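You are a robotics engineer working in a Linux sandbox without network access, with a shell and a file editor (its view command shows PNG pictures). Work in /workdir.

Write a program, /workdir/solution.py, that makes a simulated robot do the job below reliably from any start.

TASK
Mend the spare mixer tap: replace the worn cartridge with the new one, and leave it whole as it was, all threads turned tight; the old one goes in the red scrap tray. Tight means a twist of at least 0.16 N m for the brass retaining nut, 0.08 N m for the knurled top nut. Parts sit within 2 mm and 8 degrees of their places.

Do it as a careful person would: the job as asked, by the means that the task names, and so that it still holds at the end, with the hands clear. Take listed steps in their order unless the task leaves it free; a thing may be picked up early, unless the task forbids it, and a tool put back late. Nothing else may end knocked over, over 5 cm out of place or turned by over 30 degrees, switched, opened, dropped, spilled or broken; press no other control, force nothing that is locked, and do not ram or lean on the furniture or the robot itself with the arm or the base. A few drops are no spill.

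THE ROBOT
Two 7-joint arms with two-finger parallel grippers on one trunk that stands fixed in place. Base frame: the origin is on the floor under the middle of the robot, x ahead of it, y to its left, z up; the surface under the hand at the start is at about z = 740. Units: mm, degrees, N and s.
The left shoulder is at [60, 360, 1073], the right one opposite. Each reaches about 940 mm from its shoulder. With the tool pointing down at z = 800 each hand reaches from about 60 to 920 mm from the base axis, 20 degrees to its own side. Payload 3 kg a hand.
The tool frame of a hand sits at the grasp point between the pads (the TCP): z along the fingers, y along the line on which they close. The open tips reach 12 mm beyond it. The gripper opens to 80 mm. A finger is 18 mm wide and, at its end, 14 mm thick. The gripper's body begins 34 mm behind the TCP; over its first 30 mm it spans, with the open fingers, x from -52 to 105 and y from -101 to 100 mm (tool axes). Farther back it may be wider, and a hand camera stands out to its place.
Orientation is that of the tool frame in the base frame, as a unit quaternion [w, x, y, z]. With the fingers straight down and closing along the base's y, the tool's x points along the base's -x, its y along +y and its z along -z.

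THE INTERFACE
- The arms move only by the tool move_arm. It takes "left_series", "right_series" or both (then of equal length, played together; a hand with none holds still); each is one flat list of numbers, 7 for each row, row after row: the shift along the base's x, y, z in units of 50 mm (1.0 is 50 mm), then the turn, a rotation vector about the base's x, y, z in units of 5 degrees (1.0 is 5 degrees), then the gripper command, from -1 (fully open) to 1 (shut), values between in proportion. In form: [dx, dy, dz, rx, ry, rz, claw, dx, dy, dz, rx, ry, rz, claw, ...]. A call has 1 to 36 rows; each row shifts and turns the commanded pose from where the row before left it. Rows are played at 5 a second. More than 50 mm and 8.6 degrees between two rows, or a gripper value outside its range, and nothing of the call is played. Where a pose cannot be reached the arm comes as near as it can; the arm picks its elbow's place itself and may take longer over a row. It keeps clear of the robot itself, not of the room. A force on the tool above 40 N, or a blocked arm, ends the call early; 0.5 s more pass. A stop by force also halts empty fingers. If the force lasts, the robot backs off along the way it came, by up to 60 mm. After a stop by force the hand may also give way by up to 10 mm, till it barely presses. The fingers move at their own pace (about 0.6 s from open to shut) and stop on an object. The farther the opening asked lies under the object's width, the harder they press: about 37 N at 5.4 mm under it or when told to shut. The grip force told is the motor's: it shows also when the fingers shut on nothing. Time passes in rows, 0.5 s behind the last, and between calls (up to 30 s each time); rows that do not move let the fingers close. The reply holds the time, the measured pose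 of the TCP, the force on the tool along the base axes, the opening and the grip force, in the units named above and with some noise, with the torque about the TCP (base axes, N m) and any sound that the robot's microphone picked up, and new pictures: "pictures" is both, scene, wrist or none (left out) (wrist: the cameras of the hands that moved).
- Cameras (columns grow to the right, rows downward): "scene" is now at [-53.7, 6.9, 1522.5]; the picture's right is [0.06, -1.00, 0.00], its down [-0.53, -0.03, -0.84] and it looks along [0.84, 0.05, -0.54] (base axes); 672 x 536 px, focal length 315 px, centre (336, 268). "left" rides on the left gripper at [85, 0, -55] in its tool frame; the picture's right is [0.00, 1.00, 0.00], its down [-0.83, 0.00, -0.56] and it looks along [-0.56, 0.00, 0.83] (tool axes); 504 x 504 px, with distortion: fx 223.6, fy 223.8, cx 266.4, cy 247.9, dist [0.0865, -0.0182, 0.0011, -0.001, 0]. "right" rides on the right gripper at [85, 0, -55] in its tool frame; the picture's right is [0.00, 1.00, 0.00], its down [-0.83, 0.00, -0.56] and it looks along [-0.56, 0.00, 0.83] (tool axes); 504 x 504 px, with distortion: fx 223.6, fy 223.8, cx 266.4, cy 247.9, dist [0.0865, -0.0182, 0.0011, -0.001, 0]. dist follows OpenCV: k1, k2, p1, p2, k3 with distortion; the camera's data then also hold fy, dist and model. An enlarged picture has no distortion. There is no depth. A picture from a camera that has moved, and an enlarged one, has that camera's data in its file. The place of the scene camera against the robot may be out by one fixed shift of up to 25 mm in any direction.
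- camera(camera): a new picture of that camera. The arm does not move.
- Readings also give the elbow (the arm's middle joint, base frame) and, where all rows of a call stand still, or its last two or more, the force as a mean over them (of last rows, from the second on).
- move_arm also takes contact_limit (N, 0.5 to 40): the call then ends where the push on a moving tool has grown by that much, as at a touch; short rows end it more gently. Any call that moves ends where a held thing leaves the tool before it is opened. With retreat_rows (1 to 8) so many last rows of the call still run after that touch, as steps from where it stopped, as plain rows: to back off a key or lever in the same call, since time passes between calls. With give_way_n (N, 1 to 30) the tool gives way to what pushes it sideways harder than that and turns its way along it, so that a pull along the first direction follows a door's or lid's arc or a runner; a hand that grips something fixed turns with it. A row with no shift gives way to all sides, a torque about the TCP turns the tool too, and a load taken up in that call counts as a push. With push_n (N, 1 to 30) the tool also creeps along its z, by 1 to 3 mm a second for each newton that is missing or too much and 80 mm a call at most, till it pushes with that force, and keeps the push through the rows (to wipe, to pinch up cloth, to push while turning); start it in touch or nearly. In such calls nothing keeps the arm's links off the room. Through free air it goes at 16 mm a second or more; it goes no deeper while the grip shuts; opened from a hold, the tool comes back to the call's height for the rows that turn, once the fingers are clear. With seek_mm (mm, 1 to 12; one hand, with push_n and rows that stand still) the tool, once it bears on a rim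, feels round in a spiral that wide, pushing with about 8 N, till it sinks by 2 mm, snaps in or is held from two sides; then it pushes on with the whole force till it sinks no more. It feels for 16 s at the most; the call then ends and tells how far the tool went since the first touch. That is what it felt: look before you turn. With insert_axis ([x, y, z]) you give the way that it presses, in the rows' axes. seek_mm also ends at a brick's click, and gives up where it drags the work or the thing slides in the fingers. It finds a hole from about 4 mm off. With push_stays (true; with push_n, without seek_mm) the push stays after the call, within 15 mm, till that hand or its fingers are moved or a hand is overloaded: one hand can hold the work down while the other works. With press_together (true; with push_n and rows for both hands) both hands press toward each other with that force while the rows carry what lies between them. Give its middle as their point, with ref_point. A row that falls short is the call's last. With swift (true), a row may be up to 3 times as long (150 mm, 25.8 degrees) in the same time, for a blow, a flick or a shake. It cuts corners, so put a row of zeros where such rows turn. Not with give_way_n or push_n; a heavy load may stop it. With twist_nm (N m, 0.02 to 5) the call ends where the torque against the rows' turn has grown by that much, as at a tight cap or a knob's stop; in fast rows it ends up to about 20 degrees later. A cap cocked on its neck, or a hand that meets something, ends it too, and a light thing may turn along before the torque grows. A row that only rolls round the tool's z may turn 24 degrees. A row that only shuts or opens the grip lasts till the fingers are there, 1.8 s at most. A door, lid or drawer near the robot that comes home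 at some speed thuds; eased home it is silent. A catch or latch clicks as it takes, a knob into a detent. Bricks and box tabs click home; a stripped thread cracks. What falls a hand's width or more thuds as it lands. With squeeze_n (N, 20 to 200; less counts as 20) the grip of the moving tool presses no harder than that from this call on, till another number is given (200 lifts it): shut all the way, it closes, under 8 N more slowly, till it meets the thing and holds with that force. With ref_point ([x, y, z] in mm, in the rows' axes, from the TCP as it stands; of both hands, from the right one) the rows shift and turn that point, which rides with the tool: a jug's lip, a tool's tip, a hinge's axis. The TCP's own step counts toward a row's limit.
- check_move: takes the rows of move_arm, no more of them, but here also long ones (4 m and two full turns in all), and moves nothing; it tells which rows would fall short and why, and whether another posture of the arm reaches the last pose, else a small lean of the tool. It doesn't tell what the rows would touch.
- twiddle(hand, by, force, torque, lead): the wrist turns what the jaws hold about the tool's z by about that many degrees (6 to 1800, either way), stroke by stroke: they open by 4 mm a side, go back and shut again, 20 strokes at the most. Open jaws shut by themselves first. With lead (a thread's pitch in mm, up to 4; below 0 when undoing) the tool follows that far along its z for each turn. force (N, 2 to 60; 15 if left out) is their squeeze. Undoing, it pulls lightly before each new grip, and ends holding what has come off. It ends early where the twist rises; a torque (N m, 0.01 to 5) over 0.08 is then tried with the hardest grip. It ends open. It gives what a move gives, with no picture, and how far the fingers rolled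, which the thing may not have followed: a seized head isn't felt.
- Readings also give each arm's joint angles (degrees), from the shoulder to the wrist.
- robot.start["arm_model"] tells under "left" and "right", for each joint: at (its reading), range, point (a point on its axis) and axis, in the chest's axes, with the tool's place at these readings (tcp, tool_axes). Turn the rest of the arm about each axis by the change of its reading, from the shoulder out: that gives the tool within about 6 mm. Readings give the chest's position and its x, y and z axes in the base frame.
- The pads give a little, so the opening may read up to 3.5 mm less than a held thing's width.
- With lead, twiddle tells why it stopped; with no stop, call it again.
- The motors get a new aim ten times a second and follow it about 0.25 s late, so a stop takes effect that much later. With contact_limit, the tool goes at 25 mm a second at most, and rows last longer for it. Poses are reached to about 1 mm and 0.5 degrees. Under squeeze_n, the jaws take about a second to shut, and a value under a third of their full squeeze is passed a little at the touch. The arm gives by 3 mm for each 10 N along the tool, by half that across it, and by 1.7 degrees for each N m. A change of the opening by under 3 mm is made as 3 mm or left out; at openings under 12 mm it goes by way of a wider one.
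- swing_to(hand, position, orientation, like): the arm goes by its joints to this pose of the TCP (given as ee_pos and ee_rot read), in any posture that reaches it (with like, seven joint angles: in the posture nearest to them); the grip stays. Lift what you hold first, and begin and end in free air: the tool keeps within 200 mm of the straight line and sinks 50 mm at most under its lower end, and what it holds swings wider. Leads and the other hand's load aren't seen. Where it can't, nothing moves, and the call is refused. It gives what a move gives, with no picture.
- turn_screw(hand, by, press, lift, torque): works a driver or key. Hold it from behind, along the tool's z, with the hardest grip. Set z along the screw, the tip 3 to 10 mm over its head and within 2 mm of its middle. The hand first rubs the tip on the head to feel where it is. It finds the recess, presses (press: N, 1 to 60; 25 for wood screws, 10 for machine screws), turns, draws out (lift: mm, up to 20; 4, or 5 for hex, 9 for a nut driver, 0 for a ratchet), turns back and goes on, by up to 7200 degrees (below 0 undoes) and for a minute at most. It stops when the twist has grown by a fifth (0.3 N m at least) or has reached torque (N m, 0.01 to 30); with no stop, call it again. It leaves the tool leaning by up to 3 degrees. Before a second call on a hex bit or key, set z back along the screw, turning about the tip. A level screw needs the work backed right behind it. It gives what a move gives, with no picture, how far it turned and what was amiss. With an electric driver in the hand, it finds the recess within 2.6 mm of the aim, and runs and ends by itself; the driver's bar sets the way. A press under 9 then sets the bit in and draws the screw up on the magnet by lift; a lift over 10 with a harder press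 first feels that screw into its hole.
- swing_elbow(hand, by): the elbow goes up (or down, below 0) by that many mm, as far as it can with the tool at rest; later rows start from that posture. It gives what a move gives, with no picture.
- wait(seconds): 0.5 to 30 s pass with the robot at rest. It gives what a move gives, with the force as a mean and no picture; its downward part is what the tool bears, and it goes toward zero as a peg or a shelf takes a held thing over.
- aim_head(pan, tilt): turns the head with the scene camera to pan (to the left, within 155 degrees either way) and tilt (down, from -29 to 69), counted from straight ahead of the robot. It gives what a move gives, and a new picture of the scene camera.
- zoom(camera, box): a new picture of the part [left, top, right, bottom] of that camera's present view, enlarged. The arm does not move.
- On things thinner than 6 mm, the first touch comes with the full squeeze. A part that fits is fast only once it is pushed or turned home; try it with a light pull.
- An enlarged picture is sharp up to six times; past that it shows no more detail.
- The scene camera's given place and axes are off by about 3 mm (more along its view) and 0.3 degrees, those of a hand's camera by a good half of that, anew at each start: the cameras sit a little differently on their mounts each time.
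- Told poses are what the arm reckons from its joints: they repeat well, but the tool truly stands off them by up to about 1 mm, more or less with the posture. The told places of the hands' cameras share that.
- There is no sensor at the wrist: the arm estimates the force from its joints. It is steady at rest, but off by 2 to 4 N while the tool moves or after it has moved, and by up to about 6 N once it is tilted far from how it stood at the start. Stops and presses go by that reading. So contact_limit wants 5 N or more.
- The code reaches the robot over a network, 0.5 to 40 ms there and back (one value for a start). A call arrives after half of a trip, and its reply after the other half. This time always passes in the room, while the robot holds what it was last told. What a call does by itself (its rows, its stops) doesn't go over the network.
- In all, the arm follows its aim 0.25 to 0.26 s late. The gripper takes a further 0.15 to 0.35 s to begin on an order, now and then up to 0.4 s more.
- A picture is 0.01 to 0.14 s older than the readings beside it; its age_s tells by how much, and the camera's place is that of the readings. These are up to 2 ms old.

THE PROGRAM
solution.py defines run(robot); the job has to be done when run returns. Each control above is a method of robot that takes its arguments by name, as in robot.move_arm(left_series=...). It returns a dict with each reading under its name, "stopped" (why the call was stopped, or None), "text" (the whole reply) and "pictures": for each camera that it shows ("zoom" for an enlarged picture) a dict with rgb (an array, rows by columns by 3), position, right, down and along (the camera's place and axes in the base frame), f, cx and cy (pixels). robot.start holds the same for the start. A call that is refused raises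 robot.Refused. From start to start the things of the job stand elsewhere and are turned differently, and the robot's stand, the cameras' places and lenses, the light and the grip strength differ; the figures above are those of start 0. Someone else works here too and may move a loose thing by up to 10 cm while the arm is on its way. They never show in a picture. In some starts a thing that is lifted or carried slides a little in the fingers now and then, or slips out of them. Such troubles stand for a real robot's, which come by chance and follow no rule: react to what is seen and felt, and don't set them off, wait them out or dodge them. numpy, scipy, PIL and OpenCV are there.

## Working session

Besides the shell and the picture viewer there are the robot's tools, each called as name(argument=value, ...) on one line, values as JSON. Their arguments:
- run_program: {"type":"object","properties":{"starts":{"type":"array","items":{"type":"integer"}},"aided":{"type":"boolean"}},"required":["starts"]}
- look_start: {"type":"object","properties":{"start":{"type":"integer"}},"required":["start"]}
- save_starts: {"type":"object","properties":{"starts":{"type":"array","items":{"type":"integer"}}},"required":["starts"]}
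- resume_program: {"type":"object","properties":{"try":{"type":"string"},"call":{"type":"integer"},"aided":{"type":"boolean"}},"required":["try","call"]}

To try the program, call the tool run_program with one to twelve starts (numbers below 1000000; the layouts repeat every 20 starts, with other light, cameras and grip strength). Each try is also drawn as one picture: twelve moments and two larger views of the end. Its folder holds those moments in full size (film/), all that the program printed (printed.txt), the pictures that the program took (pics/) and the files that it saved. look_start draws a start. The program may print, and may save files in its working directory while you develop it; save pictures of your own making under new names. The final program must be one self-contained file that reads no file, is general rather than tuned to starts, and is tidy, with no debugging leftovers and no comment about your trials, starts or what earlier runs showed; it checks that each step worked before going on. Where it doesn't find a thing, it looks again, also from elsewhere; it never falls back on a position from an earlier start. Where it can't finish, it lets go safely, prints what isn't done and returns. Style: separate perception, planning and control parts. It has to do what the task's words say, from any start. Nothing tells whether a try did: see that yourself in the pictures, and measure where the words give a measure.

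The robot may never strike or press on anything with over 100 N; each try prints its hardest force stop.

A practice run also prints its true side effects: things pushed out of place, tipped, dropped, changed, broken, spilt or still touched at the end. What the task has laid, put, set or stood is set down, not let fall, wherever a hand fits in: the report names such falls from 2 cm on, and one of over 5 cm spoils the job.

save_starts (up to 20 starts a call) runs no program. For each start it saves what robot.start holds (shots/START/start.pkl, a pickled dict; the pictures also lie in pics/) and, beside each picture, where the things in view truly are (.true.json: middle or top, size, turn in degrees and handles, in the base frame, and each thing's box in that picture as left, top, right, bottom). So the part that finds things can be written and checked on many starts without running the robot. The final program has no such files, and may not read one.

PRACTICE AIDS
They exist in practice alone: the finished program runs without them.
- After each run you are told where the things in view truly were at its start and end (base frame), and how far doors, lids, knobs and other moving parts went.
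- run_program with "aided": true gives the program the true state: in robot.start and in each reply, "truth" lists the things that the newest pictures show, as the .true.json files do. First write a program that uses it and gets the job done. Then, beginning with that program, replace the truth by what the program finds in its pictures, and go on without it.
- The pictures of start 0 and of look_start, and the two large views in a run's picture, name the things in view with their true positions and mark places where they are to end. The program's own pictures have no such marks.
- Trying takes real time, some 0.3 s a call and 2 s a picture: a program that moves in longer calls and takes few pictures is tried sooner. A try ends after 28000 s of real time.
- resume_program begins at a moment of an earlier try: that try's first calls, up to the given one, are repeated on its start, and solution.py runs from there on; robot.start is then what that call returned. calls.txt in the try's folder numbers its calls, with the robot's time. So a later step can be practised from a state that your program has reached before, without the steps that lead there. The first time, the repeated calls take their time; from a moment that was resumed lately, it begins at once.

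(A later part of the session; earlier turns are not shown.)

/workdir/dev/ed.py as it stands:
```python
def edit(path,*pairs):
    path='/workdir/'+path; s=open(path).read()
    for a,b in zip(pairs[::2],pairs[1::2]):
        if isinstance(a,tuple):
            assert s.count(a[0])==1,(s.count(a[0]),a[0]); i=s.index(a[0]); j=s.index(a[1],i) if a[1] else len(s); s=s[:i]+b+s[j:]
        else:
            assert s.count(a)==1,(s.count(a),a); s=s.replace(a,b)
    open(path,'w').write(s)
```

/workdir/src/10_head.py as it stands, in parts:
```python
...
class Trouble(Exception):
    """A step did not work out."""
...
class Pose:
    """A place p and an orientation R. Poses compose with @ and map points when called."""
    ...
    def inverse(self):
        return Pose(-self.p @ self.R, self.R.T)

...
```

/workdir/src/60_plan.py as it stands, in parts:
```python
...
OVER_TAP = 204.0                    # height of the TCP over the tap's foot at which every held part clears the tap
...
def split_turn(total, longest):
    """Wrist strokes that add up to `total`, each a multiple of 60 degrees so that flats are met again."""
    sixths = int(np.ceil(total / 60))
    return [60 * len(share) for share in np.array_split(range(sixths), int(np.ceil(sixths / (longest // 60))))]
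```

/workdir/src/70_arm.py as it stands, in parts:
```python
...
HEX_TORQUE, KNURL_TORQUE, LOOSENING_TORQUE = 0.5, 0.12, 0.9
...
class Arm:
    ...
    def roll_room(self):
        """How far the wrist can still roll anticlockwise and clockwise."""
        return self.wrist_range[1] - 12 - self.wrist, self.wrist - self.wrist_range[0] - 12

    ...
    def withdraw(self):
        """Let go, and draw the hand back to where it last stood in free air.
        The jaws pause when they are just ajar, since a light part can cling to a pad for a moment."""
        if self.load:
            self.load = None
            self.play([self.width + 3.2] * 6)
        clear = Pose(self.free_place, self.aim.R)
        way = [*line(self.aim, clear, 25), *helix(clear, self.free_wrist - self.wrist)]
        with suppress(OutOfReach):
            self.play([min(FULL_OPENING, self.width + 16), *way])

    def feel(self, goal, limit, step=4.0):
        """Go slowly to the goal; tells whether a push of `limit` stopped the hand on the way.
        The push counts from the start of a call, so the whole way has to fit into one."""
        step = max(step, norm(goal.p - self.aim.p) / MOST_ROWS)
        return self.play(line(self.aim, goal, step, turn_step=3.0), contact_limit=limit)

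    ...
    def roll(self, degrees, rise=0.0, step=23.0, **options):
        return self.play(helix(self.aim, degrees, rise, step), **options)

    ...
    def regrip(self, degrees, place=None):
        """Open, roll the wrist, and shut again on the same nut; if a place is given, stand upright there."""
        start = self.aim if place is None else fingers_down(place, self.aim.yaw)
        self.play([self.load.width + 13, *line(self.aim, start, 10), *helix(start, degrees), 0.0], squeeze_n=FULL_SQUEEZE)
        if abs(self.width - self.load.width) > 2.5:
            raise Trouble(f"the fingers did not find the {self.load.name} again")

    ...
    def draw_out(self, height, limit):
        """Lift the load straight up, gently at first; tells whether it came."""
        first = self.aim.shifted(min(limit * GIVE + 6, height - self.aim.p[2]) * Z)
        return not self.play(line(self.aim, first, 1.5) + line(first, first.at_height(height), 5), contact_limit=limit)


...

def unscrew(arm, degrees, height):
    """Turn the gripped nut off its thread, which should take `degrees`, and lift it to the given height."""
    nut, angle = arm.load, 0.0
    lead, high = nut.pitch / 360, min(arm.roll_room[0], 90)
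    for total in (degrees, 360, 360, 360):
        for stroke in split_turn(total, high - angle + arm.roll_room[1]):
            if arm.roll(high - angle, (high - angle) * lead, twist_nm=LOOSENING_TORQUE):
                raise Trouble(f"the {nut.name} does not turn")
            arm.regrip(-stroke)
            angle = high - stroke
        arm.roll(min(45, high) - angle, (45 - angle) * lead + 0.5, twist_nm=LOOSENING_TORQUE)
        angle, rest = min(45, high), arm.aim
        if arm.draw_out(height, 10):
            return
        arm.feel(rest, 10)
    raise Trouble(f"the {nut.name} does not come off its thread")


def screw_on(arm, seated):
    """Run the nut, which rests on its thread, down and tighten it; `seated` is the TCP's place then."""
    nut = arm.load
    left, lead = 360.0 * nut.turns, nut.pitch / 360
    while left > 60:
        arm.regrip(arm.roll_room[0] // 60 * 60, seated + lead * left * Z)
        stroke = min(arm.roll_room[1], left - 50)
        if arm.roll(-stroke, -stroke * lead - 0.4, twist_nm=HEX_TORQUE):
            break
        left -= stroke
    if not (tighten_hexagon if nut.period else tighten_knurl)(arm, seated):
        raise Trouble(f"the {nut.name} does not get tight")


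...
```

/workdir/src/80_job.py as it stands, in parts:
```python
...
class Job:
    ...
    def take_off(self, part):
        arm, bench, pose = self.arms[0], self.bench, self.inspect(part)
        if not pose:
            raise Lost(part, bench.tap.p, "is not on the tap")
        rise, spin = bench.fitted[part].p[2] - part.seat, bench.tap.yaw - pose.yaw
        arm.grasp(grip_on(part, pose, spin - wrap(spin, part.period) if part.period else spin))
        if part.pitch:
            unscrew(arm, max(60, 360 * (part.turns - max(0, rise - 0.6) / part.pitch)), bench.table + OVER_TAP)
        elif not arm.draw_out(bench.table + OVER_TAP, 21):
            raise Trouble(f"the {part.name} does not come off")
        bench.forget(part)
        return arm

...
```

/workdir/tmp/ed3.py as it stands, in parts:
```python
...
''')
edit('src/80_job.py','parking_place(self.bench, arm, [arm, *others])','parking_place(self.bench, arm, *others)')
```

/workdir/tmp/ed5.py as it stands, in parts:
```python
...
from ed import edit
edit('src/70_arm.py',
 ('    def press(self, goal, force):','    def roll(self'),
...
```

run_program(starts=[310,311,312,315,316,317,318,319,320,321,322,323], aided=false)

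```text
start 310: the program ran to its end; ended at 611 s after 372 calls; force stops 0; side effects: none; picture: runs/064_start310/film.png
truly, at the start (base frame, mm): spare mixer tap middle [799.0, 100.0, 795.0], turned -92.0 degrees; new cartridge middle [830.0, 364.0, 777.0], turned -89.0 degrees; tap lever middle [778.0, 101.0, 888.0], turned -92.0 degrees; dome cover middle [811.0, 99.0, 868.0], turned -92.0 degrees; knurled top nut middle [811.0, 99.0, 899.0], turned -92.0 degrees; red scrap tray top [830.0, -199.0, 735.0], turned -84.0 degrees
truly, at the end (base frame, mm): spare mixer tap middle [799.0, 100.0, 795.0], turned -92.0 degrees; new cartridge middle [811.0, 100.0, 858.0], turned -90.0 degrees; tap lever middle [778.0, 101.0, 888.0], turned -92.0 degrees; dome cover middle [811.0, 99.0, 868.0], turned -83.0 degrees; knurled top nut middle [811.0, 99.0, 899.0], turned -91.0 degrees; worn cartridge middle [812.0, -238.0, 776.0], turned -93.0 degrees; red scrap tray top [830.0, -199.0, 735.0], turned -84.0 degrees
The tap is mended, and the worn cartridge is in the scrap tray.

start 311: the program ran to its end; ended at 651 s after 394 calls; force stops 0; side effects: none; picture: runs/064_start311/film.png
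truly, at the start (base frame, mm): spare mixer tap middle [743.0, 169.0, 806.0], turned -91.0 degrees; new cartridge middle [760.0, 427.0, 788.0], turned -94.0 degrees; tap lever middle [722.0, 169.0, 899.0], turned -91.0 degrees; dome cover middle [755.0, 168.0, 879.0], turned -91.0 degrees; knurled top nut middle [755.0, 168.0, 909.0], turned -91.0 degrees; red scrap tray top [739.0, -130.0, 746.0], turned -90.0 degrees; scrap tray middle [739.0, -130.0, 754.0], turned -90.0 degrees
truly, at the end (base frame, mm): spare mixer tap middle [744.0, 169.0, 806.0], turned -91.0 degrees; new cartridge middle [755.0, 169.0, 869.0], turned -89.0 degrees; tap lever middle [722.0, 169.0, 899.0], turned -91.0 degrees; dome cover middle [755.0, 168.0, 879.0], turned -92.0 degrees; knurled top nut middle [755.0, 168.0, 909.0], turned -80.0 degrees; worn cartridge middle [709.0, -91.0, 786.0], turned -91.0 degrees; red scrap tray top [739.0, -130.0, 746.0], turned -90.0 degrees
Setback: the brass nut is not where it was
The tap is mended, and the worn cartridge is in the scrap tray.

start 312: the program ran to its end; ended at 579 s after 349 calls; force stops 0; side effects: none; picture: runs/064_start312/film.png
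truly, at the start (base frame, mm): spare mixer tap middle [682.0, 153.0, 803.0], turned -91.0 degrees; new cartridge middle [692.0, 430.0, 785.0], turned -87.0 degrees; tap lever middle [661.0, 153.0, 897.0], turned -91.0 degrees; dome cover middle [694.0, 153.0, 876.0], turned -91.0 degrees; knurled top nut middle [694.0, 153.0, 907.0], turned -91.0 degrees; red scrap tray top [715.0, -147.0, 743.0], turned -91.0 degrees; scrap tray middle [715.0, -147.0, 752.0], turned -91.0 degrees; spares tray middle [692.0, 430.0, 748.0], turned -87.0 degrees
truly, at the end (base frame, mm): spare mixer tap middle [683.0, 153.0, 803.0], turned -91.0 degrees; new cartridge middle [694.0, 154.0, 867.0], turned -88.0 degrees; tap lever middle [662.0, 154.0, 897.0], turned -90.0 degrees; dome cover middle [694.0, 153.0, 876.0], turned -90.0 degrees; knurled top nut middle [694.0, 153.0, 907.0], turned -92.0 degrees; worn cartridge middle [693.0, -109.0, 784.0], turned -91.0 degrees; red scrap tray top [715.0, -147.0, 743.0], turned -91.0 degrees; spares tray middle [692.0, 430.0, 748.0], turned -87.0 degrees
The tap is mended, and the worn cartridge is in the scrap tray.

start 315: the program ran to its end; ended at 628 s after 376 calls; force stops 0; side effects: none; picture: runs/064_start315/film.png
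truly, at the start (base frame, mm): spare mixer tap middle [784.0, 58.0, 804.0], turned -92.0 degrees; new cartridge middle [804.0, 321.0, 786.0], turned -91.0 degrees; tap lever middle [763.0, 59.0, 897.0], turned -92.0 degrees; dome cover middle [795.0, 58.0, 877.0], turned -92.0 degrees; knurled top nut middle [795.0, 58.0, 907.0], turned -92.0 degrees; red scrap tray top [769.0, -252.0, 744.0], turned -76.0 degrees
truly, at the end (base frame, mm): spare mixer tap middle [784.0, 58.0, 804.0], turned -91.0 degrees; new cartridge middle [795.0, 57.0, 867.0], turned -89.0 degrees; tap lever middle [763.0, 57.0, 897.0], turned -90.0 degrees; dome cover middle [795.0, 58.0, 877.0], turned -91.0 degrees; knurled top nut middle [795.0, 58.0, 907.0], turned -81.0 degrees; worn cartridge middle [769.0, -243.0, 784.0], turned -129.0 degrees; red scrap tray top [769.0, -252.0, 744.0], turned -76.0 degrees
Setback: the brass nut is not where it was
The tap is mended, and the worn cartridge is in the scrap tray.

start 316: the program ran to its end; ended at 600 s after 373 calls; force stops 0; side effects: none; picture: runs/064_start316/film.png
truly, at the start (base frame, mm): spare mixer tap middle [735.0, 154.0, 807.0], turned -85.0 degrees; new cartridge middle [712.0, 403.0, 789.0], turned -85.0 degrees; tap lever middle [714.0, 152.0, 900.0], turned -85.0 degrees; dome cover middle [746.0, 155.0, 880.0], turned -85.0 degrees; knurled top nut middle [746.0, 155.0, 911.0], turned -85.0 degrees; red scrap tray top [815.0, -105.0, 747.0], turned -86.0 degrees; scrap tray middle [815.0, -105.0, 756.0], turned -86.0 degrees; spares tray middle [712.0, 403.0, 752.0], turned -85.0 degrees
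truly, at the end (base frame, mm): spare mixer tap middle [733.0, 155.0, 807.0], turned -81.0 degrees; new cartridge middle [744.0, 157.0, 870.0], turned -78.0 degrees; tap lever middle [712.0, 151.0, 901.0], turned -80.0 degrees; dome cover middle [744.0, 156.0, 880.0], turned -87.0 degrees; knurled top nut middle [744.0, 156.0, 911.0], turned -78.0 degrees; worn cartridge middle [807.0, -78.0, 788.0], turned -120.0 degrees; red scrap tray top [815.0, -105.0, 747.0], turned -86.0 degrees
Setback: the brass nut slipped out of the fingers
Setback: the brass nut does not turn
The tap is mended, and the worn cartridge is in the scrap tray.

start 317: the program ran to its end; ended at 578 s after 346 calls; force stops 0; side effects: none; picture: runs/064_start317/film.png
truly, at the start (base frame, mm): spare mixer tap middle [672.0, 114.0, 810.0], turned -87.0 degrees; new cartridge middle [664.0, 396.0, 792.0], turned -86.0 degrees; tap lever middle [651.0, 113.0, 903.0], turned -87.0 degrees; dome cover middle [684.0, 114.0, 883.0], turned -87.0 degrees; knurled top nut middle [684.0, 114.0, 913.0], turned -87.0 degrees; red scrap tray top [682.0, -201.0, 750.0], turned -83.0 degrees; scrap tray middle [682.0, -201.0, 758.0], turned -83.0 degrees
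truly, at the end (base frame, mm): spare mixer tap middle [672.0, 114.0, 810.0], turned -87.0 degrees; new cartridge middle [683.0, 114.0, 873.0], turned -84.0 degrees; tap lever middle [651.0, 112.0, 903.0], turned -86.0 degrees; dome cover middle [684.0, 114.0, 883.0], turned -77.0 degrees; knurled top nut middle [684.0, 114.0, 913.0], turned -78.0 degrees; worn cartridge middle [655.0, -166.0, 791.0], turned -131.0 degrees; red scrap tray top [682.0, -201.0, 750.0], turned -83.0 degrees; spares tray middle [664.0, 396.0, 755.0], turned -86.0 degrees
The tap is mended, and the worn cartridge is in the scrap tray.

start 318: the program ran to its end; ended at 588 s after 351 calls; force stops 0; side effects: none; picture: runs/064_start318/film.png
truly, at the start (base frame, mm): spare mixer tap middle [750.0, 169.0, 801.0], turned -91.0 degrees; new cartridge middle [773.0, 438.0, 783.0], turned -93.0 degrees; tap lever middle [729.0, 169.0, 894.0], turned -91.0 degrees; dome cover middle [762.0, 168.0, 874.0], turned -91.0 degrees; knurled top nut middle [762.0, 168.0, 905.0], turned -91.0 degrees; red scrap tray top [775.0, -125.0, 741.0], turned -93.0 degrees; spares tray middle [773.0, 438.0, 746.0], turned -93.0 degrees; scrap tray middle [775.0, -125.0, 750.0], turned -93.0 degrees
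truly, at the end (base frame, mm): spare mixer tap middle [751.0, 169.0, 801.0], turned -91.0 degrees; new cartridge middle [762.0, 169.0, 864.0], turned -88.0 degrees; tap lever middle [729.0, 169.0, 894.0], turned -91.0 degrees; dome cover middle [762.0, 169.0, 874.0], turned -91.0 degrees; knurled top nut middle [762.0, 169.0, 905.0], turned -85.0 degrees; worn cartridge middle [752.0, -83.0, 782.0], turned -123.0 degrees; red scrap tray top [775.0, -125.0, 741.0], turned -93.0 degrees
The tap is mended, and the worn cartridge is in the scrap tray.

start 319: the program ran to its end; ended at 623 s after 385 calls; force stops 0; side effects: none; picture: runs/064_start319/film.png
truly, at the start (base frame, mm): spare mixer tap middle [742.0, 155.0, 800.0], turned -83.0 degrees; new cartridge middle [715.0, 406.0, 782.0], turned -82.0 degrees; tap lever middle [721.0, 152.0, 893.0], turned -83.0 degrees; dome cover middle [753.0, 156.0, 873.0], turned -83.0 degrees; knurled top nut middle [753.0, 156.0, 903.0], turned -83.0 degrees; red scrap tray top [784.0, -147.0, 740.0], turned -86.0 degrees; scrap tray middle [784.0, -147.0, 748.0], turned -86.0 degrees; spares tray middle [715.0, 406.0, 745.0], turned -82.0 degrees
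truly, at the end (base frame, mm): spare mixer tap middle [742.0, 155.0, 800.0], turned -83.0 degrees; new cartridge middle [754.0, 156.0, 863.0], turned -80.0 degrees; tap lever middle [722.0, 152.0, 893.0], turned -82.0 degrees; dome cover middle [753.0, 156.0, 873.0], turned -92.0 degrees; knurled top nut middle [753.0, 156.0, 903.0], turned -83.0 degrees; worn cartridge middle [776.0, -124.0, 780.0], turned -124.0 degrees; red scrap tray top [784.0, -147.0, 740.0], turned -86.0 degrees
Setback: the lever slipped out of the fingers
The tap is mended, and the worn cartridge is in the scrap tray.

start 320: the program ran to its end; ended at 591 s after 352 calls; force stops 0; side effects: none; picture: runs/064_start320/film.png
truly, at the start (base frame, mm): spare mixer tap middle [813.0, 119.0, 811.0], turned -93.0 degrees; new cartridge middle [839.0, 378.0, 793.0], turned -93.0 degrees; tap lever middle [792.0, 120.0, 904.0], turned -93.0 degrees; dome cover middle [824.0, 118.0, 884.0], turned -93.0 degrees; knurled top nut middle [824.0, 118.0, 915.0], turned -93.0 degrees; red scrap tray top [823.0, -185.0, 751.0], turned -68.0 degrees
truly, at the end (base frame, mm): spare mixer tap middle [814.0, 119.0, 811.0], turned -93.0 degrees; new cartridge middle [825.0, 119.0, 874.0], turned -91.0 degrees; tap lever middle [792.0, 120.0, 904.0], turned -92.0 degrees; dome cover middle [825.0, 118.0, 884.0], turned -94.0 degrees; knurled top nut middle [825.0, 118.0, 915.0], turned -94.0 degrees; worn cartridge middle [797.0, -159.0, 792.0], turned -126.0 degrees; red scrap tray top [823.0, -185.0, 751.0], turned -68.0 degrees
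The tap is mended, and the worn cartridge is in the scrap tray.

start 321: the program ran to its end; ended at 581 s after 349 calls; force stops 0; side effects: none; picture: runs/064_start321/film.png
truly, at the start (base frame, mm): spare mixer tap middle [723.0, 177.0, 801.0], turned -83.0 degrees; new cartridge middle [703.0, 431.0, 783.0], turned -87.0 degrees; tap lever middle [702.0, 174.0, 894.0], turned -83.0 degrees; dome cover middle [734.0, 178.0, 874.0], turned -83.0 degrees; knurled top nut middle [734.0, 178.0, 904.0], turned -83.0 degrees; red scrap tray top [751.0, -114.0, 741.0], turned -81.0 degrees; scrap tray middle [751.0, -114.0, 749.0], turned -81.0 degrees
truly, at the end (base frame, mm): spare mixer tap middle [722.0, 178.0, 801.0], turned -83.0 degrees; new cartridge middle [733.0, 179.0, 864.0], turned -80.0 degrees; tap lever middle [700.0, 174.0, 894.0], turned -81.0 degrees; dome cover middle [733.0, 179.0, 874.0], turned -84.0 degrees; knurled top nut middle [733.0, 179.0, 904.0], turned -84.0 degrees; worn cartridge middle [717.0, -82.0, 781.0], turned -83.0 degrees; red scrap tray top [751.0, -114.0, 741.0], turned -81.0 degrees; spares tray middle [703.0, 431.0, 746.0], turned -87.0 degrees
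The tap is mended, and the worn cartridge is in the scrap tray.

start 322: the program ran to its end; ended at 588 s after 357 calls; force stops 0; side effects: none; picture: runs/064_start322/film.png
truly, at the start (base frame, mm): spare mixer tap middle [799.0, 135.0, 813.0], turned -92.0 degrees; new cartridge middle [824.0, 402.0, 795.0], turned -81.0 degrees; tap lever middle [778.0, 136.0, 906.0], turned -92.0 degrees; dome cover middle [810.0, 135.0, 886.0], turned -92.0 degrees; knurled top nut middle [810.0, 135.0, 916.0], turned -92.0 degrees; red scrap tray top [806.0, -174.0, 753.0], turned -99.0 degrees; scrap tray middle [806.0, -174.0, 761.0], turned -99.0 degrees
truly, at the end (base frame, mm): spare mixer tap middle [799.0, 135.0, 813.0], turned -92.0 degrees; new cartridge middle [810.0, 135.0, 876.0], turned -89.0 degrees; tap lever middle [777.0, 135.0, 906.0], turned -91.0 degrees; dome cover middle [810.0, 135.0, 886.0], turned -92.0 degrees; knurled top nut middle [810.0, 135.0, 916.0], turned -91.0 degrees; worn cartridge middle [814.0, -147.0, 793.0], turned -123.0 degrees; red scrap tray top [806.0, -174.0, 753.0], turned -99.0 degrees
The tap is mended, and the worn cartridge is in the scrap tray.

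start 323: the program ran to its end; ended at 584 s after 350 calls; force stops 0; side effects: none; picture: runs/064_start323/film.png
truly, at the start (base frame, mm): spare mixer tap middle [734.0, 190.0, 814.0], turned -91.0 degrees; new cartridge middle [747.0, 453.0, 796.0], turned -90.0 degrees; tap lever middle [713.0, 190.0, 907.0], turned -91.0 degrees; dome cover middle [745.0, 189.0, 887.0], turned -91.0 degrees; knurled top nut middle [745.0, 189.0, 917.0], turned -91.0 degrees; red scrap tray top [750.0, -121.0, 754.0], turned -72.0 degrees; spares tray middle [747.0, 453.0, 759.0], turned -90.0 degrees; scrap tray middle [750.0, -121.0, 762.0], turned -72.0 degrees
truly, at the end (base frame, mm): spare mixer tap middle [734.0, 190.0, 814.0], turned -91.0 degrees; new cartridge middle [745.0, 189.0, 877.0], turned -88.0 degrees; tap lever middle [712.0, 190.0, 907.0], turned -91.0 degrees; dome cover middle [745.0, 189.0, 887.0], turned -91.0 degrees; knurled top nut middle [745.0, 189.0, 917.0], turned -87.0 degrees; worn cartridge middle [709.0, -91.0, 794.0], turned -91.0 degrees; red scrap tray top [750.0, -121.0, 754.0], turned -72.0 degrees
The tap is mended, and the worn cartridge is in the scrap tray.
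```

```bash
cd /workdir && for r in 311 315; do echo "=== $r"; grep -n -B12 -A1 '^! ' runs/064_start$r/log.txt | grep -v ' wait ' | cut -c1-200; grep -A14 '^! ' <(grep -v '^  [0-9]\|^    #' runs/064_start$r/log.txt) | cut -c1-170; done; echo === 316; grep -n '^! \|^> ' runs/064_start316/log.txt | cut -c1-200
```

```text
=== 311
224-    #193 measure_neck<inspect score 0.79 [755.   168.95 741.02] yaw -1.0 tilt 0.0 (1 guesses 0.1s)
225-    #193 fit_part<<genexpr> score 0.87 [754.91 169.08 828.2 ] yaw 2.2 tilt 0.0 (1 guesses 0.0s)
226-   = seat new cartridge [ 0.04  0.19 87.19] yaw 3.3 tilt 0.0 tap [754.83 168.9  741.11] yaw -1.0 tilt 0.0
227-> install brass nut
228-> pick_up brass nut 
229-   = grip left [555.59 187.08 761.45] yaw -0.6 tilt 0.0 spin, lean [0. 0.] open 57.5
230-  195 move l n8  t 320.3 [555.5 186.6 790.5] yaw -0.7 tilt 0.3 q7 12.9 F [-1.2, 0.3, 1.0] Tz 0.01 w 65.8 g 0.0 
232-    #197 fit_part<measure_loose score 0.12 [567.22 177.3  741.69] yaw 0.8 tilt 0.0 (1 guesses 0.1s)
233-    #197 fit_part<measure_loose score 0.08 [563.05 181.04 741.73] yaw -13.3 tilt 0.0 (21 guesses 0.1s)
234-    #197 fit_part<measure_loose score 0.08 [565.58 181.34 762.73] yaw 179.4 tilt 0.0 (1 guesses 0.1s)
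235-    #197 fit_part<measure_loose score 0.08 [565.15 179.83 761.63] yaw 162.5 tilt 0.0 (21 guesses 0.2s)
236:! measure left brass nut  the brass nut is not where it was
237-> free_hands 
! measure left brass nut  the brass nut is not where it was
> free_hands 
> hunt brass nut
   = examined [611.38 152.16 756.11] 0.86 [616.18 151.59 741.86] yaw -3.0 tilt 0.0 0
> install brass nut
> pick_up brass nut 
   = grip left [614.5  151.68 756.49] yaw -3.0 tilt 25.0 spin, lean [-0. 25.] open 57.5
   = grip left [614.99 151.39 756.12] yaw -2.9 tilt 25.0 spin, lean [-0. 25.] open 57.5
> set_down left 
   = held brass nut [ 4.9  -0.03 13.99] [-0.05 25.01  0.13]
> pick_up brass nut 
   = grip left [549.99 -98.79 761.85] yaw -30.0 tilt 0.0 spin, lean [60.  0.] open 57.5
   = grip left [549.7  -98.49 761.25] yaw -30.1 tilt 0.0 spin, lean [60.  0.] open 57.5
   = held brass nut [ 0.93 -0.   18.56] [ -0.04   0.14 -60.12]
   = put [ 0.15 -0.17  4.68]
=== 315
225-    #196 measure_neck<inspect score 0.76 [795.86  57.3  739.51] yaw -1.9 tilt 0.0 (1 guesses 0.1s)
226-    #196 fit_part<<genexpr> score 0.85 [795.73  57.21 825.65] yaw 0.6 tilt 0.0 (1 guesses 0.0s)
227-   = seat new cartridge [-0.18 -0.22 86.33] yaw 2.5 tilt 0.0 tap [795.9   57.43 739.31] yaw -1.9 tilt 0.0
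228-> install brass nut
229-> pick_up brass nut 
230-   = grip left [596.7   78.65 759.54] yaw -1.7 tilt 0.0 spin, lean [0. 0.] open 57.5
231-  198 move l n8  t 324.9 [596.5  78.4 788.8] yaw -1.4 tilt 0.3 q7 28.6 F [0.5, 1.2, 0.1] Tz -0.06 w 66.6 g 0.1 
233-    #200 fit_part<measure_loose score 0.03 [600.02  75.03 743.69] yaw -3.7 tilt 0.0 (1 guesses 0.1s)
234-    #200 fit_part<measure_loose score 0.04 [599.47  86.31 746.31] yaw 11.6 tilt 0.0 (21 guesses 0.1s)
235-    #200 fit_part<measure_loose score 0.03 [597.87  83.51 764.54] yaw 174.2 tilt 0.0 (1 guesses 0.0s)
236-    #200 fit_part<measure_loose score 0.04 [599.14  85.57 763.11] yaw 172.9 tilt 0.0 (21 guesses 0.2s)
237:! measure left brass nut  the brass nut is not where it was
238-> free_hands 
! measure left brass nut  the brass nut is not where it was
> free_hands 
> hunt brass nut
   = examined [643.21 161.78 754.31] 0.86 [647.11 164.52 740.05] yaw -1.1 tilt 0.0 0
> install brass nut
> pick_up brass nut 
   = grip left [647.11 164.52 759.55] yaw -1.1 tilt 0.0 spin, lean [0. 0.] open 57.5
   = grip left [646.63 164.99 759.56] yaw -1.0 tilt 0.0 spin, lean [0. 0.] open 57.5
   = held brass nut [-0.3   0.05 19.34] [-0.   -0.11 -0.14]
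   = put [-0.51  0.37  4.66]
   = seat brass nut [ -0.34  -0.02 123.27] yaw -0.9 tilt 0.0 tap [795.84  57.4  739.15] yaw -1.9 tilt 0.0
> install dome cover
> pick_up dome cover 
   = grip left [604.13 289.56 752.96] yaw -2.1 tilt 0.0 spin, lean [0. 0.] open 68.0
   = grip left [604.54 290.34 752.82] yaw -2.0 tilt 0.0 spin, lean [0. 0.] open 68.0
=== 316
1:> survey 
12:> note_table 
23:> remove top nut
24:> take_off top nut
47:> set_down left 
56:> remove lever
57:> take_off lever
75:> set_down left 
85:> remove dome cover
86:> take_off dome cover
98:> set_down left 
107:> remove brass nut
108:> take_off brass nut
130:! take_off brass nut the brass nut slipped out of the fingers
131:> free_hands 
134:> hunt brass nut
142:> remove brass nut
143:> take_off brass nut
155:! take_off brass nut the brass nut does not turn
156:> free_hands 
162:> remove brass nut
163:> set_down left 
172:> scrap worn cartridge
173:> take_off worn cartridge
185:> find_tray left
189:> set_down left 
199:> find_tray right
207:> install new cartridge
208:> pick_up new cartridge 
262:> install brass nut
263:> pick_up brass nut 
309:> install dome cover
310:> pick_up dome cover 
349:> install lever
350:> pick_up lever 
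394:> install top nut
395:> pick_up top nut 
447:> recheck lever
460:> stand_clear 
```

```bash
cd /workdir && sed -n 107,171p runs/064_start316/log.txt | grep -v ' wait ' | sed -E "s/[{}']//g; s/ +/ /g" | cut -c1-260; sed -n 262,309p runs/064_start316/log.txt | grep -v ' wait ' | sed -E "s/[{}']//g; s/ +/ /g" | cut -c1-200 | tail -24; ls runs/064_start316/o1[12]*
```

```text
> remove brass nut
> take_off brass nut
 92 move l n12 t 161.2 [746.2 156.1 946.5] yaw 5.3 tilt 0.1 q7 22.3 F [-0.2, 0.7, -1.2] Tz -0.01 w 67.3 g 0.1 
 #94 measure_stand<find_tap score 0.84 [746.56 155.51 742.58] yaw 5.3 tilt 0.0 (1 guesses 0.1s)
 #95 measure_neck<inspect score 0.86 [746.53 155.46 742.7 ] yaw 5.4 tilt 0.0 (1 guesses 0.1s)
 #95 fit_part<<genexpr> score 0.90 [746.35 155.43 865.92] yaw 5.4 tilt 0.0 (1 guesses 0.1s)
 = seat brass nut [ -0.14 0.03 123.37] yaw 0.0 tilt 0.0 tap [746.48 155.41 742.54] yaw 5.4 tilt 0.0
 96 move l n2 t 164.1 [746.1 155.2 903.2] yaw 5.3 tilt 0.1 q7 22.3 F [0.9, 1.3, -1.2] Tz 0.07 w 57.2 g 0.2 
 98 move l n5 contact_limit: 10 t 166.7 [746.6 155.5 886.1] yaw 5.3 tilt 0.1 q7 22.3 F [0.3, 0.6, 0.7] Tz 0.11 w 57.2 g 0.0 
 99 move l n1 squeeze_n: 200 t 168.5 [746.6 155.4 886.1] yaw 5.3 tilt 0.1 q7 22.3 F [0.2, 0.2, 0.6] Tz 0.09 w 37.4 g 31.8 
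 100 move l n4 twist_nm: 0.9 t 169.8 [746.3 155.7 886.5] yaw 90.1 tilt 0.2 q7 100.3 F [-0.2, 2.3, -0.5] Tz -0.01 w 37.4 g 32.1 
 101 move l n16 squeeze_n: 200 t 175.1 [746.6 155.3 886.3] yaw 150.1 tilt 0.0 q7 -176.3 F [0.3, 0.9, -0.5] Tz 0.09 w 37.4 g 32.5 
 102 move l n14 twist_nm: 0.9 t 178.4 [746.3 154.7 887.8] yaw 90.2 tilt 0.0 q7 100.3 F [0.9, -1.8, 0.2] Tz -0.03 w 37.4 g 31.4 
 103 move l n16 squeeze_n: 200 t 183.4 [746.6 155. 887.8] yaw 149.7 tilt 0.3 q7 -177.0 F [-0.1, 1.6, -0.5] Tz -0.04 w 37.4 g 32.1 
 104 move l n14 twist_nm: 0.9 t 186.7 [746.2 154.6 889.1] yaw 90.1 tilt 0.2 q7 100.3 F [2.6, -1.9, -1.0] Tz -0.07 w 37.4 g 32.5 
 105 move l n13 squeeze_n: 200 t 191.3 [745.7 155.2 888.2] yaw -150.2 tilt 0.1 q7 -121.1 F [1.7, -1.0, -0.3] Tz 0.03 w 37.4 g 31.4 
 106 move l n11 twist_nm: 0.9 t 194.2 [746.2 155.5 889.4] yaw 89.9 tilt 0.0 q7 100.0 F [0.1, 1.0, -0.5] Tz -0.1 w 37.4 g 32.1 
 107 move l n13 squeeze_n: 200 t 199.0 [745.9 155.1 889.9] yaw -150.0 tilt 0.3 q7 -121.0 F [-0.2, 1.3, 0.4] Tz -0.08 w 37.4 g 31.4 
 108 move l n9 twist_nm: 0.9 t 201.3 [746.7 155.7 890.9] yaw 50.6 tilt 0.3 q7 63.7 F [0.6, 0.9, -0.7] Tz -0.07 w 37.4 g 31.8 
 109 move l n18 contact_limit: 10 t 204.6 [746.4 155.9 929.4] yaw 50.4 tilt 0.3 q7 64.1 F [-0.4, 1.7, -0.9] Tz -0.19 w 27.6 g 0.1 [stopped in row 15 (left hand): the held thing left the tool; the commanded pose is now the measured one]
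 110 move l n1 t 205.3 [746.5 156. 929.4] yaw 50.4 tilt 0.3 q7 64.0 F [-0.2, 1.8, -1.0] Tz -0.18 w 0.0 g 24.5 
! take_off brass nut the brass nut slipped out of the fingers
> free_hands 
 111 move l n5 t 207.2 [746.4 154.6 903.6] yaw 8.3 tilt 0.5 q7 25.2 F [0.6, 1.6, 0.6] Tz 0.02 w 16.0 g 0.1 
 112 move r n1 t 208.9 [ 420.3 -419.7 1089.9] yaw -0.1 tilt 0.4 q7 -4.7 F [0.3, 0.5, -0.2] Tz 0.02 w 80.0 g 0.0 
> hunt brass nut
 113 move l n3 t 210.6 [746.6 155.8 946.5] yaw 5.6 tilt 0.1 q7 22.3 F [1.3, 1.0, -0.3] Tz -0.06 w 65.9 g 0.1 
 #115 measure_stand<find_tap score 0.61 [746.44 155.28 742.6 ] yaw 5.4 tilt 0.0 (1 guesses 0.1s)
 #115 measure_stand<find_tap score 0.61 [746.43 155.28 742.62] yaw 5.3 tilt 0.0 (5 guesses 0.1s)
 #116 measure_neck<inspect score 0.51 [746.56 155.21 742.63] yaw 5.4 tilt 0.0 (1 guesses 0.1s)
 #116 fit_part<<genexpr> score 0.73 [745.83 155.12 870.94] yaw -6.3 tilt 0.0 (1 guesses 0.0s)
 = seat brass nut [ -0.22 -0.14 127.85] yaw -13.4 tilt 0.1 tap [746.47 155.38 742.56] yaw 5.4 tilt 0.0
> remove brass nut
> take_off brass nut
 117 move l n1 t 212.8 [746.2 155.3 946.5] yaw 5.6 tilt 0.0 q7 22.3 F [0.0, 0.7, -0.4] Tz -0.03 w 65.9 g 0.1 
 #119 measure_stand<find_tap score 0.82 [746.41 155.32 742.47] yaw 5.4 tilt 0.0 (1 guesses 0.1s)
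 #120 measure_neck<inspect score 0.84 [746.48 155.3 742.47] yaw 5.4 tilt 0.0 (1 guesses 0.1s)
 #120 fit_part<<genexpr> score 0.88 [746.18 155.24 870.39] yaw -8.0 tilt 0.1 (1 guesses 0.1s)
 = seat brass nut [ -0.29 -0.07 127.89] yaw -13.4 tilt 0.1 tap [746.47 155.34 742.5 ] yaw 5.4 tilt 0.0
 121 move l n3 t 215.6 [746.1 155.5 907.4] yaw -8.3 tilt 0.2 q7 9.6 F [0.1, 1.0, 0.7] Tz -0.07 w 58.0 g 0.1 
 123 move l n5 contact_limit: 10 t 218.2 [746.1 154.9 889.9] yaw -8.0 tilt 0.2 q7 9.8 F [0.7, 1.2, -0.5] Tz 0.11 w 58.0 g 0.1 
 124 move l n1 squeeze_n: 200 t 219.8 [746.2 155.2 889.9] yaw -8.4 tilt 0.3 q7 9.5 F [-0.2, 0.8, 0.3] Tz 0.0 w 37.4 g 32.1 
 125 move l n4 twist_nm: 0.9 t 220.7 [747.3 155.9 890. ] yaw 0.1 tilt 0.4 q7 17.2 F [3.4, -1.4, -0.1] Tz -0.31 w 38.8 g 20.4 [stopped in row 2 (left hand): the torque grew by the amount asked; the commanded pose is now the measured one]
! take_off brass nut the brass nut does not turn
> free_hands 
 126 move r n2 t 221.6 [ 420.4 -419.7 1089.9] yaw -0.1 tilt 0.4 q7 -4.7 F [1.0, 0.7, 0.3] Tz 0.04 w 80.0 g 0.0 
 127 move l n18 contact_limit: 10 t 225.8 [746.2 155.8 945.5] yaw 1.1 tilt 0.4 q7 18.1 F [-0.2, 1.3, -2.3] Tz -0.13 w 37.6 g 29.1 
 #129 held_pose<check_load score 0.89 [743.13 155.56 925.88] yaw 1.7 tilt 0.3 (1 guesses 0.0s)
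 = held brass nut [ 3.23 -0.13 19.49] [-0.2 0.39 0.58]
> remove brass nut
> set_down left 
 131 move l n13 t 233.1 [548.8 150.7 788.7] yaw 6.0 tilt 0.4 q7 31.6 F [0.5, 0.8, -0.9] Tz 0.04 w 37.6 g 28.4 
 #133 held_pose<check_load score 0.89 [545.62 150.52 769.57] yaw 6.5 tilt 0.0 (1 guesses 0.1s)
 = held brass nut [ 3.22 -0.13 19.51] [-0.2 0.39 0.56]
 135 move l n5 contact_limit: 10 t 235.8 [548.5 151.8 764.2] yaw 6.0 tilt 0.4 q7 31.7 F [0.4, 1.5, -0.2] Tz -0.02 w 37.6 g 28.6 
 136 move l n18 contact_limit: 7 t 237.5 [548.6 151.7 763.3] yaw 6.0 tilt 0.4 q7 31.6 F [1.3, 1.5, 1.0] Tz 0.03 w 37.6 g 28.8 [stopped in row 6 (left hand): the force on the tool changed by as much as was asked; the commanded pose now li]
 137 move l n6 t 239.2 [548.6 151.8 763.2] yaw 6.0 tilt 0.4 q7 31.6 F [1.3, 1.2, 0.6] Tz 0.02 w 40.7 g 0.1 
 138 move l n3 t 240.7 [548.9 151.6 789.3] yaw 6.0 tilt 0.4 q7 31.4 F [0.2, 1.4, -0.8] Tz -0.09 w 56.6 g 0.1 
 237 move l n1 contact_limit: 20 t 364.8 [743.6 156.1 890.4] yaw 8.5 tilt 0.1 q7 25.2 F [-1.4, 1.9, 6.8] Tz -0.02 w 37.4 g 32.2 
 238 move l n1 contact_limit: 20 t 365.6 [743.6 156.1 890.4] yaw 8.5 tilt 0.1 q7 25.1 F [-0.8, 0.3, 8.1] Tz 0.0 w 37.4 g 32.3 
 239 move l n2 contact_limit: 40 t 366.5 [743.6 156.1 890.4] yaw 8.5 tilt 0.1 q7 25.2 F [0.8, 1.2, 1.9] Tz -0.02 w 37.4 g 31.9 
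 = put [-0.14 -0.1 4.62]
 240 move l n6 squeeze_n: 200 t 369.9 [743.9 156.3 890.1] yaw 68.7 tilt 0.3 q7 80.4 F [-0.3, 0.3, 0.0] Tz 0.01 w 37.4 g 32.3 
 241 move l n13 twist_nm: 0.5 t 373.0 [743.6 156.4 888.7] yaw 150.9 tilt 0.4 q7 -175.6 F [0.2, 1.5, 1.4] Tz 0.07 w 37.4 g 31.7 
 242 move l n14 squeeze_n: 200 t 377.6 [743.7 156.1 888.6] yaw 31.3 tilt 0.2 q7 46.0 F [1.0, -0.4, 0.2] Tz 0.08 w 37.4 g 31.8 
 243 move l n11 twist_nm: 0.5 t 380.3 [744.3 156. 887.6] yaw 148.1 tilt 0.2 q7 -178.3 F [0.3, 1.1, 2.9] Tz 0.1 w 37.4 g 32.1 
 244 move l n14 squeeze_n: 200 t 385.1 [744.8 156.4 888.1] yaw 28.4 tilt 0.2 q7 43.0 F [3.8, 1.1, 0.9] Tz 0.06 w 37.4 g 32.6 
 245 move l n11 twist_nm: 0.5 t 387.9 [743.3 156.6 886.9] yaw 147.7 tilt 0.1 q7 -178.7 F [-3.3, 1.8, 3.2] Tz -0.13 w 37.4 g 32.2 
 246 move l n14 squeeze_n: 200 t 393.0 [743.7 156. 886.2] yaw 28.1 tilt 0.1 q7 42.7 F [0.3, -0.4, -0.5] Tz -0.11 w 37.4 g 32.0 
 247 move l n11 twist_nm: 0.5 t 396.2 [744.1 156. 885.3] yaw 148.5 tilt 0.2 q7 -178.0 F [0.9, 1.3, 0.4] Tz 0.14 w 37.4 g 32.0 
 248 move l n14 squeeze_n: 200 t 401.8 [743.9 156.1 884.8] yaw 28.2 tilt 0.3 q7 42.8 F [1.8, -0.8, -0.8] Tz 0.09 w 37.6 g 32.4 
 249 move l n2 twist_nm: 0.5 t 402.7 [744.1 156.4 884.9] yaw -1.3 tilt 0.3 q7 15.6 F [0.2, 0.2, 0.7] Tz 0.1 w 37.6 g 32.4 
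 250 move l n22 twist_nm: 0.5 t 404.9 [744.2 156.2 884.9] yaw -54.8 tilt 0.2 q7 -33.5 F [0.8, 0.2, 1.0] Tz 0.05 w 37.6 g 32.2 [stopped in row 8 (left hand): the torque grew by the amount asked; the co
 251 move l n10 twist_nm: 0.5 t 405.8 [744.3 156.2 884.9] yaw -55.4 tilt 0.2 q7 -34.0 F [0.5, 0.9, -0.2] Tz 0.01 w 37.6 g 31.4 [stopped in row 2 (left hand): the torque grew by the amount asked; the c
 252 move l n6 t 408.3 [744.1 156. 883.8] yaw -55.4 tilt 0.2 q7 -33.9 F [0.9, 1.3, 1.4] Tz 0.03 w 40.7 g 0.1 
 253 move l n7 t 410.6 [743.6 156.2 946.7] yaw 4.1 tilt 0.4 q7 21.1 F [0.6, 1.1, 0.2] Tz 0.03 w 56.4 g 0.0 
 254 move l n2 t 412.0 [743.5 156. 945.3] yaw 8.5 tilt 0.1 q7 25.3 F [-0.3, 1.2, -0.4] Tz 0.03 w 65.5 g 0.1 
 #256 measure_stand<find_tap score 0.77 [744.07 156.3 742.63] yaw 8.7 tilt 0.0 (1 guesses 0.1s)
 #257 measure_neck<inspect score 0.73 [744.01 156.25 742.96] yaw 8.6 tilt 0.0 (1 guesses 0.1s)
 #257 fit_part<<genexpr> score 0.90 [743.86 156.19 866.01] yaw 5.8 tilt 0.0 (1 guesses 0.0s)
 = seat brass nut [ -0.09 -0.03 123.04] yaw -2.8 tilt 0.0 tap [743.94 156.24 742.97] yaw 8.6 tilt 0.0
> install dome cover
runs/064_start316/o115_029.jpg
runs/064_start316/o115_030.jpg
runs/064_start316/o116_031.jpg
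runs/064_start316/o116_032.jpg
runs/064_start316/o119_033.jpg
runs/064_start316/o120_034.jpg
runs/064_start316/o120_035.jpg
runs/064_start316/o129_036.jpg
```

```bash
cd /workdir && python3 - <<'EOF'
import sys; sys.path.insert(0,'dev')
from ed import edit
edit('src/70_arm.py',
'''        """Let go, and draw the hand back to where it last stood in free air.
''','''        """Let go, and draw the hand back to where it last stood in free air, unless it is past that already.
''',
'''        clear = Pose(self.free_place, self.aim.R)
''','''        clear = Pose(self.free_place, self.aim.R) if self.aim.inverse()(self.free_place)[2] < 0 else self.aim
''',
('''def unscrew(arm''','''def screw_on('''),
'''def comes_off(arm, height):
    """Try with a light pull whether the gripped nut is free of its thread; if so, lift it to the given height."""
    rest = arm.aim
    if arm.draw_out(height, 10):
        return True
    arm.feel(rest, 10)
    return False


def unscrew(arm, rise, height):
    """Turn the gripped nut, which stands `rise` over its seat, off its thread and lift it to the given height."""
    nut, angle = arm.load, 0.0
    lead, high = nut.pitch / 360, min(arm.roll_room[0], 90)
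    if rise > nut.pitch * nut.turns - 0.6 and comes_off(arm, height):
        return
    for total in (max(60, 360 * nut.turns - max(0, rise - 0.6) / lead), 360, 360, 360):
        for stroke in split_turn(total, high - angle + arm.roll_room[1]):
            if arm.roll(high - angle, (high - angle) * lead, twist_nm=LOOSENING_TORQUE):
                raise Trouble(f"the {nut.name} does not turn")
            arm.regrip(-stroke)
            angle = high - stroke
        arm.roll(min(45, high) - angle, (45 - angle) * lead + 0.5, twist_nm=LOOSENING_TORQUE)
        angle = min(45, high)
        if comes_off(arm, height):
            return
    raise Trouble(f"the {nut.name} does not come off its thread")


''')
edit('src/80_job.py',
'''            unscrew(arm, max(60, 360 * (part.turns - max(0, rise - 0.6) / part.pitch)), bench.table + OVER_TAP)''',
'''            unscrew(arm, rise, bench.table + OVER_TAP)''')
EOF
./build.sh dev && TAP='(823,120,730,-5)' python3 dev/mock.py | tail -5; grep -v '^  [0-9]\|^    #' runs/064_start319/log.txt | grep -A16 '^! ' | cut -c1-170
```

```text
1999 solution.py
brass nut [  0.04  -0.01 122.31] yaw 1.2 tilt 0.0
dome cover [  0.05  -0.01 128.5 ] yaw -0.0 tilt 0.0
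lever [  0.08  -0.01 147.  ] yaw 0.0 tilt 0.0
top nut [  0.14  -0.03 161.  ] yaw -9.6 tilt 0.0
new cartridge [ 0.04 -0.   86.5 ] yaw -0.0 tilt 0.0
! find_tap  the lever slipped out of the fingers
> free_hands 
> hunt lever
   = examined [639.14  -1.38 749.21] 0.72 [651.34   6.42 735.21] yaw 59.5 tilt 0.0 0
> install lever
> pick_up lever 
   = grip left [651.34   6.42 749.01] yaw 59.5 tilt 0.0 spin, lean [0. 0.] open 61.5
   = grip left [650.71   6.93 749.14] yaw 59.5 tilt 0.0 spin, lean [0. 0.] open 61.5
   = held lever [ 0.53  0.05 13.58] [ 0.25 -0.24 -0.24]
   = put [0.31 0.15 0.6 ]
   = seat lever [  0.8    0.14 148.36] yaw 2.7 tilt 5.1 tap [753.92 156.19 734.08] yaw 7.0 tilt 0.0
> install top nut
> pick_up top nut 
   = grip left [540.94 250.02 749.36] yaw 7.1 tilt 0.0 spin, lean [0. 0.] open 42.6
   = grip left [540.54 250.14 749.81] yaw 7.3 tilt 0.0 spin, lean [0. 0.] open 42.6
   = held top nut [-0.41  0.02 15.78] [ 0.11 -0.74 -0.02]
   = put [1.   0.08 2.98]
```

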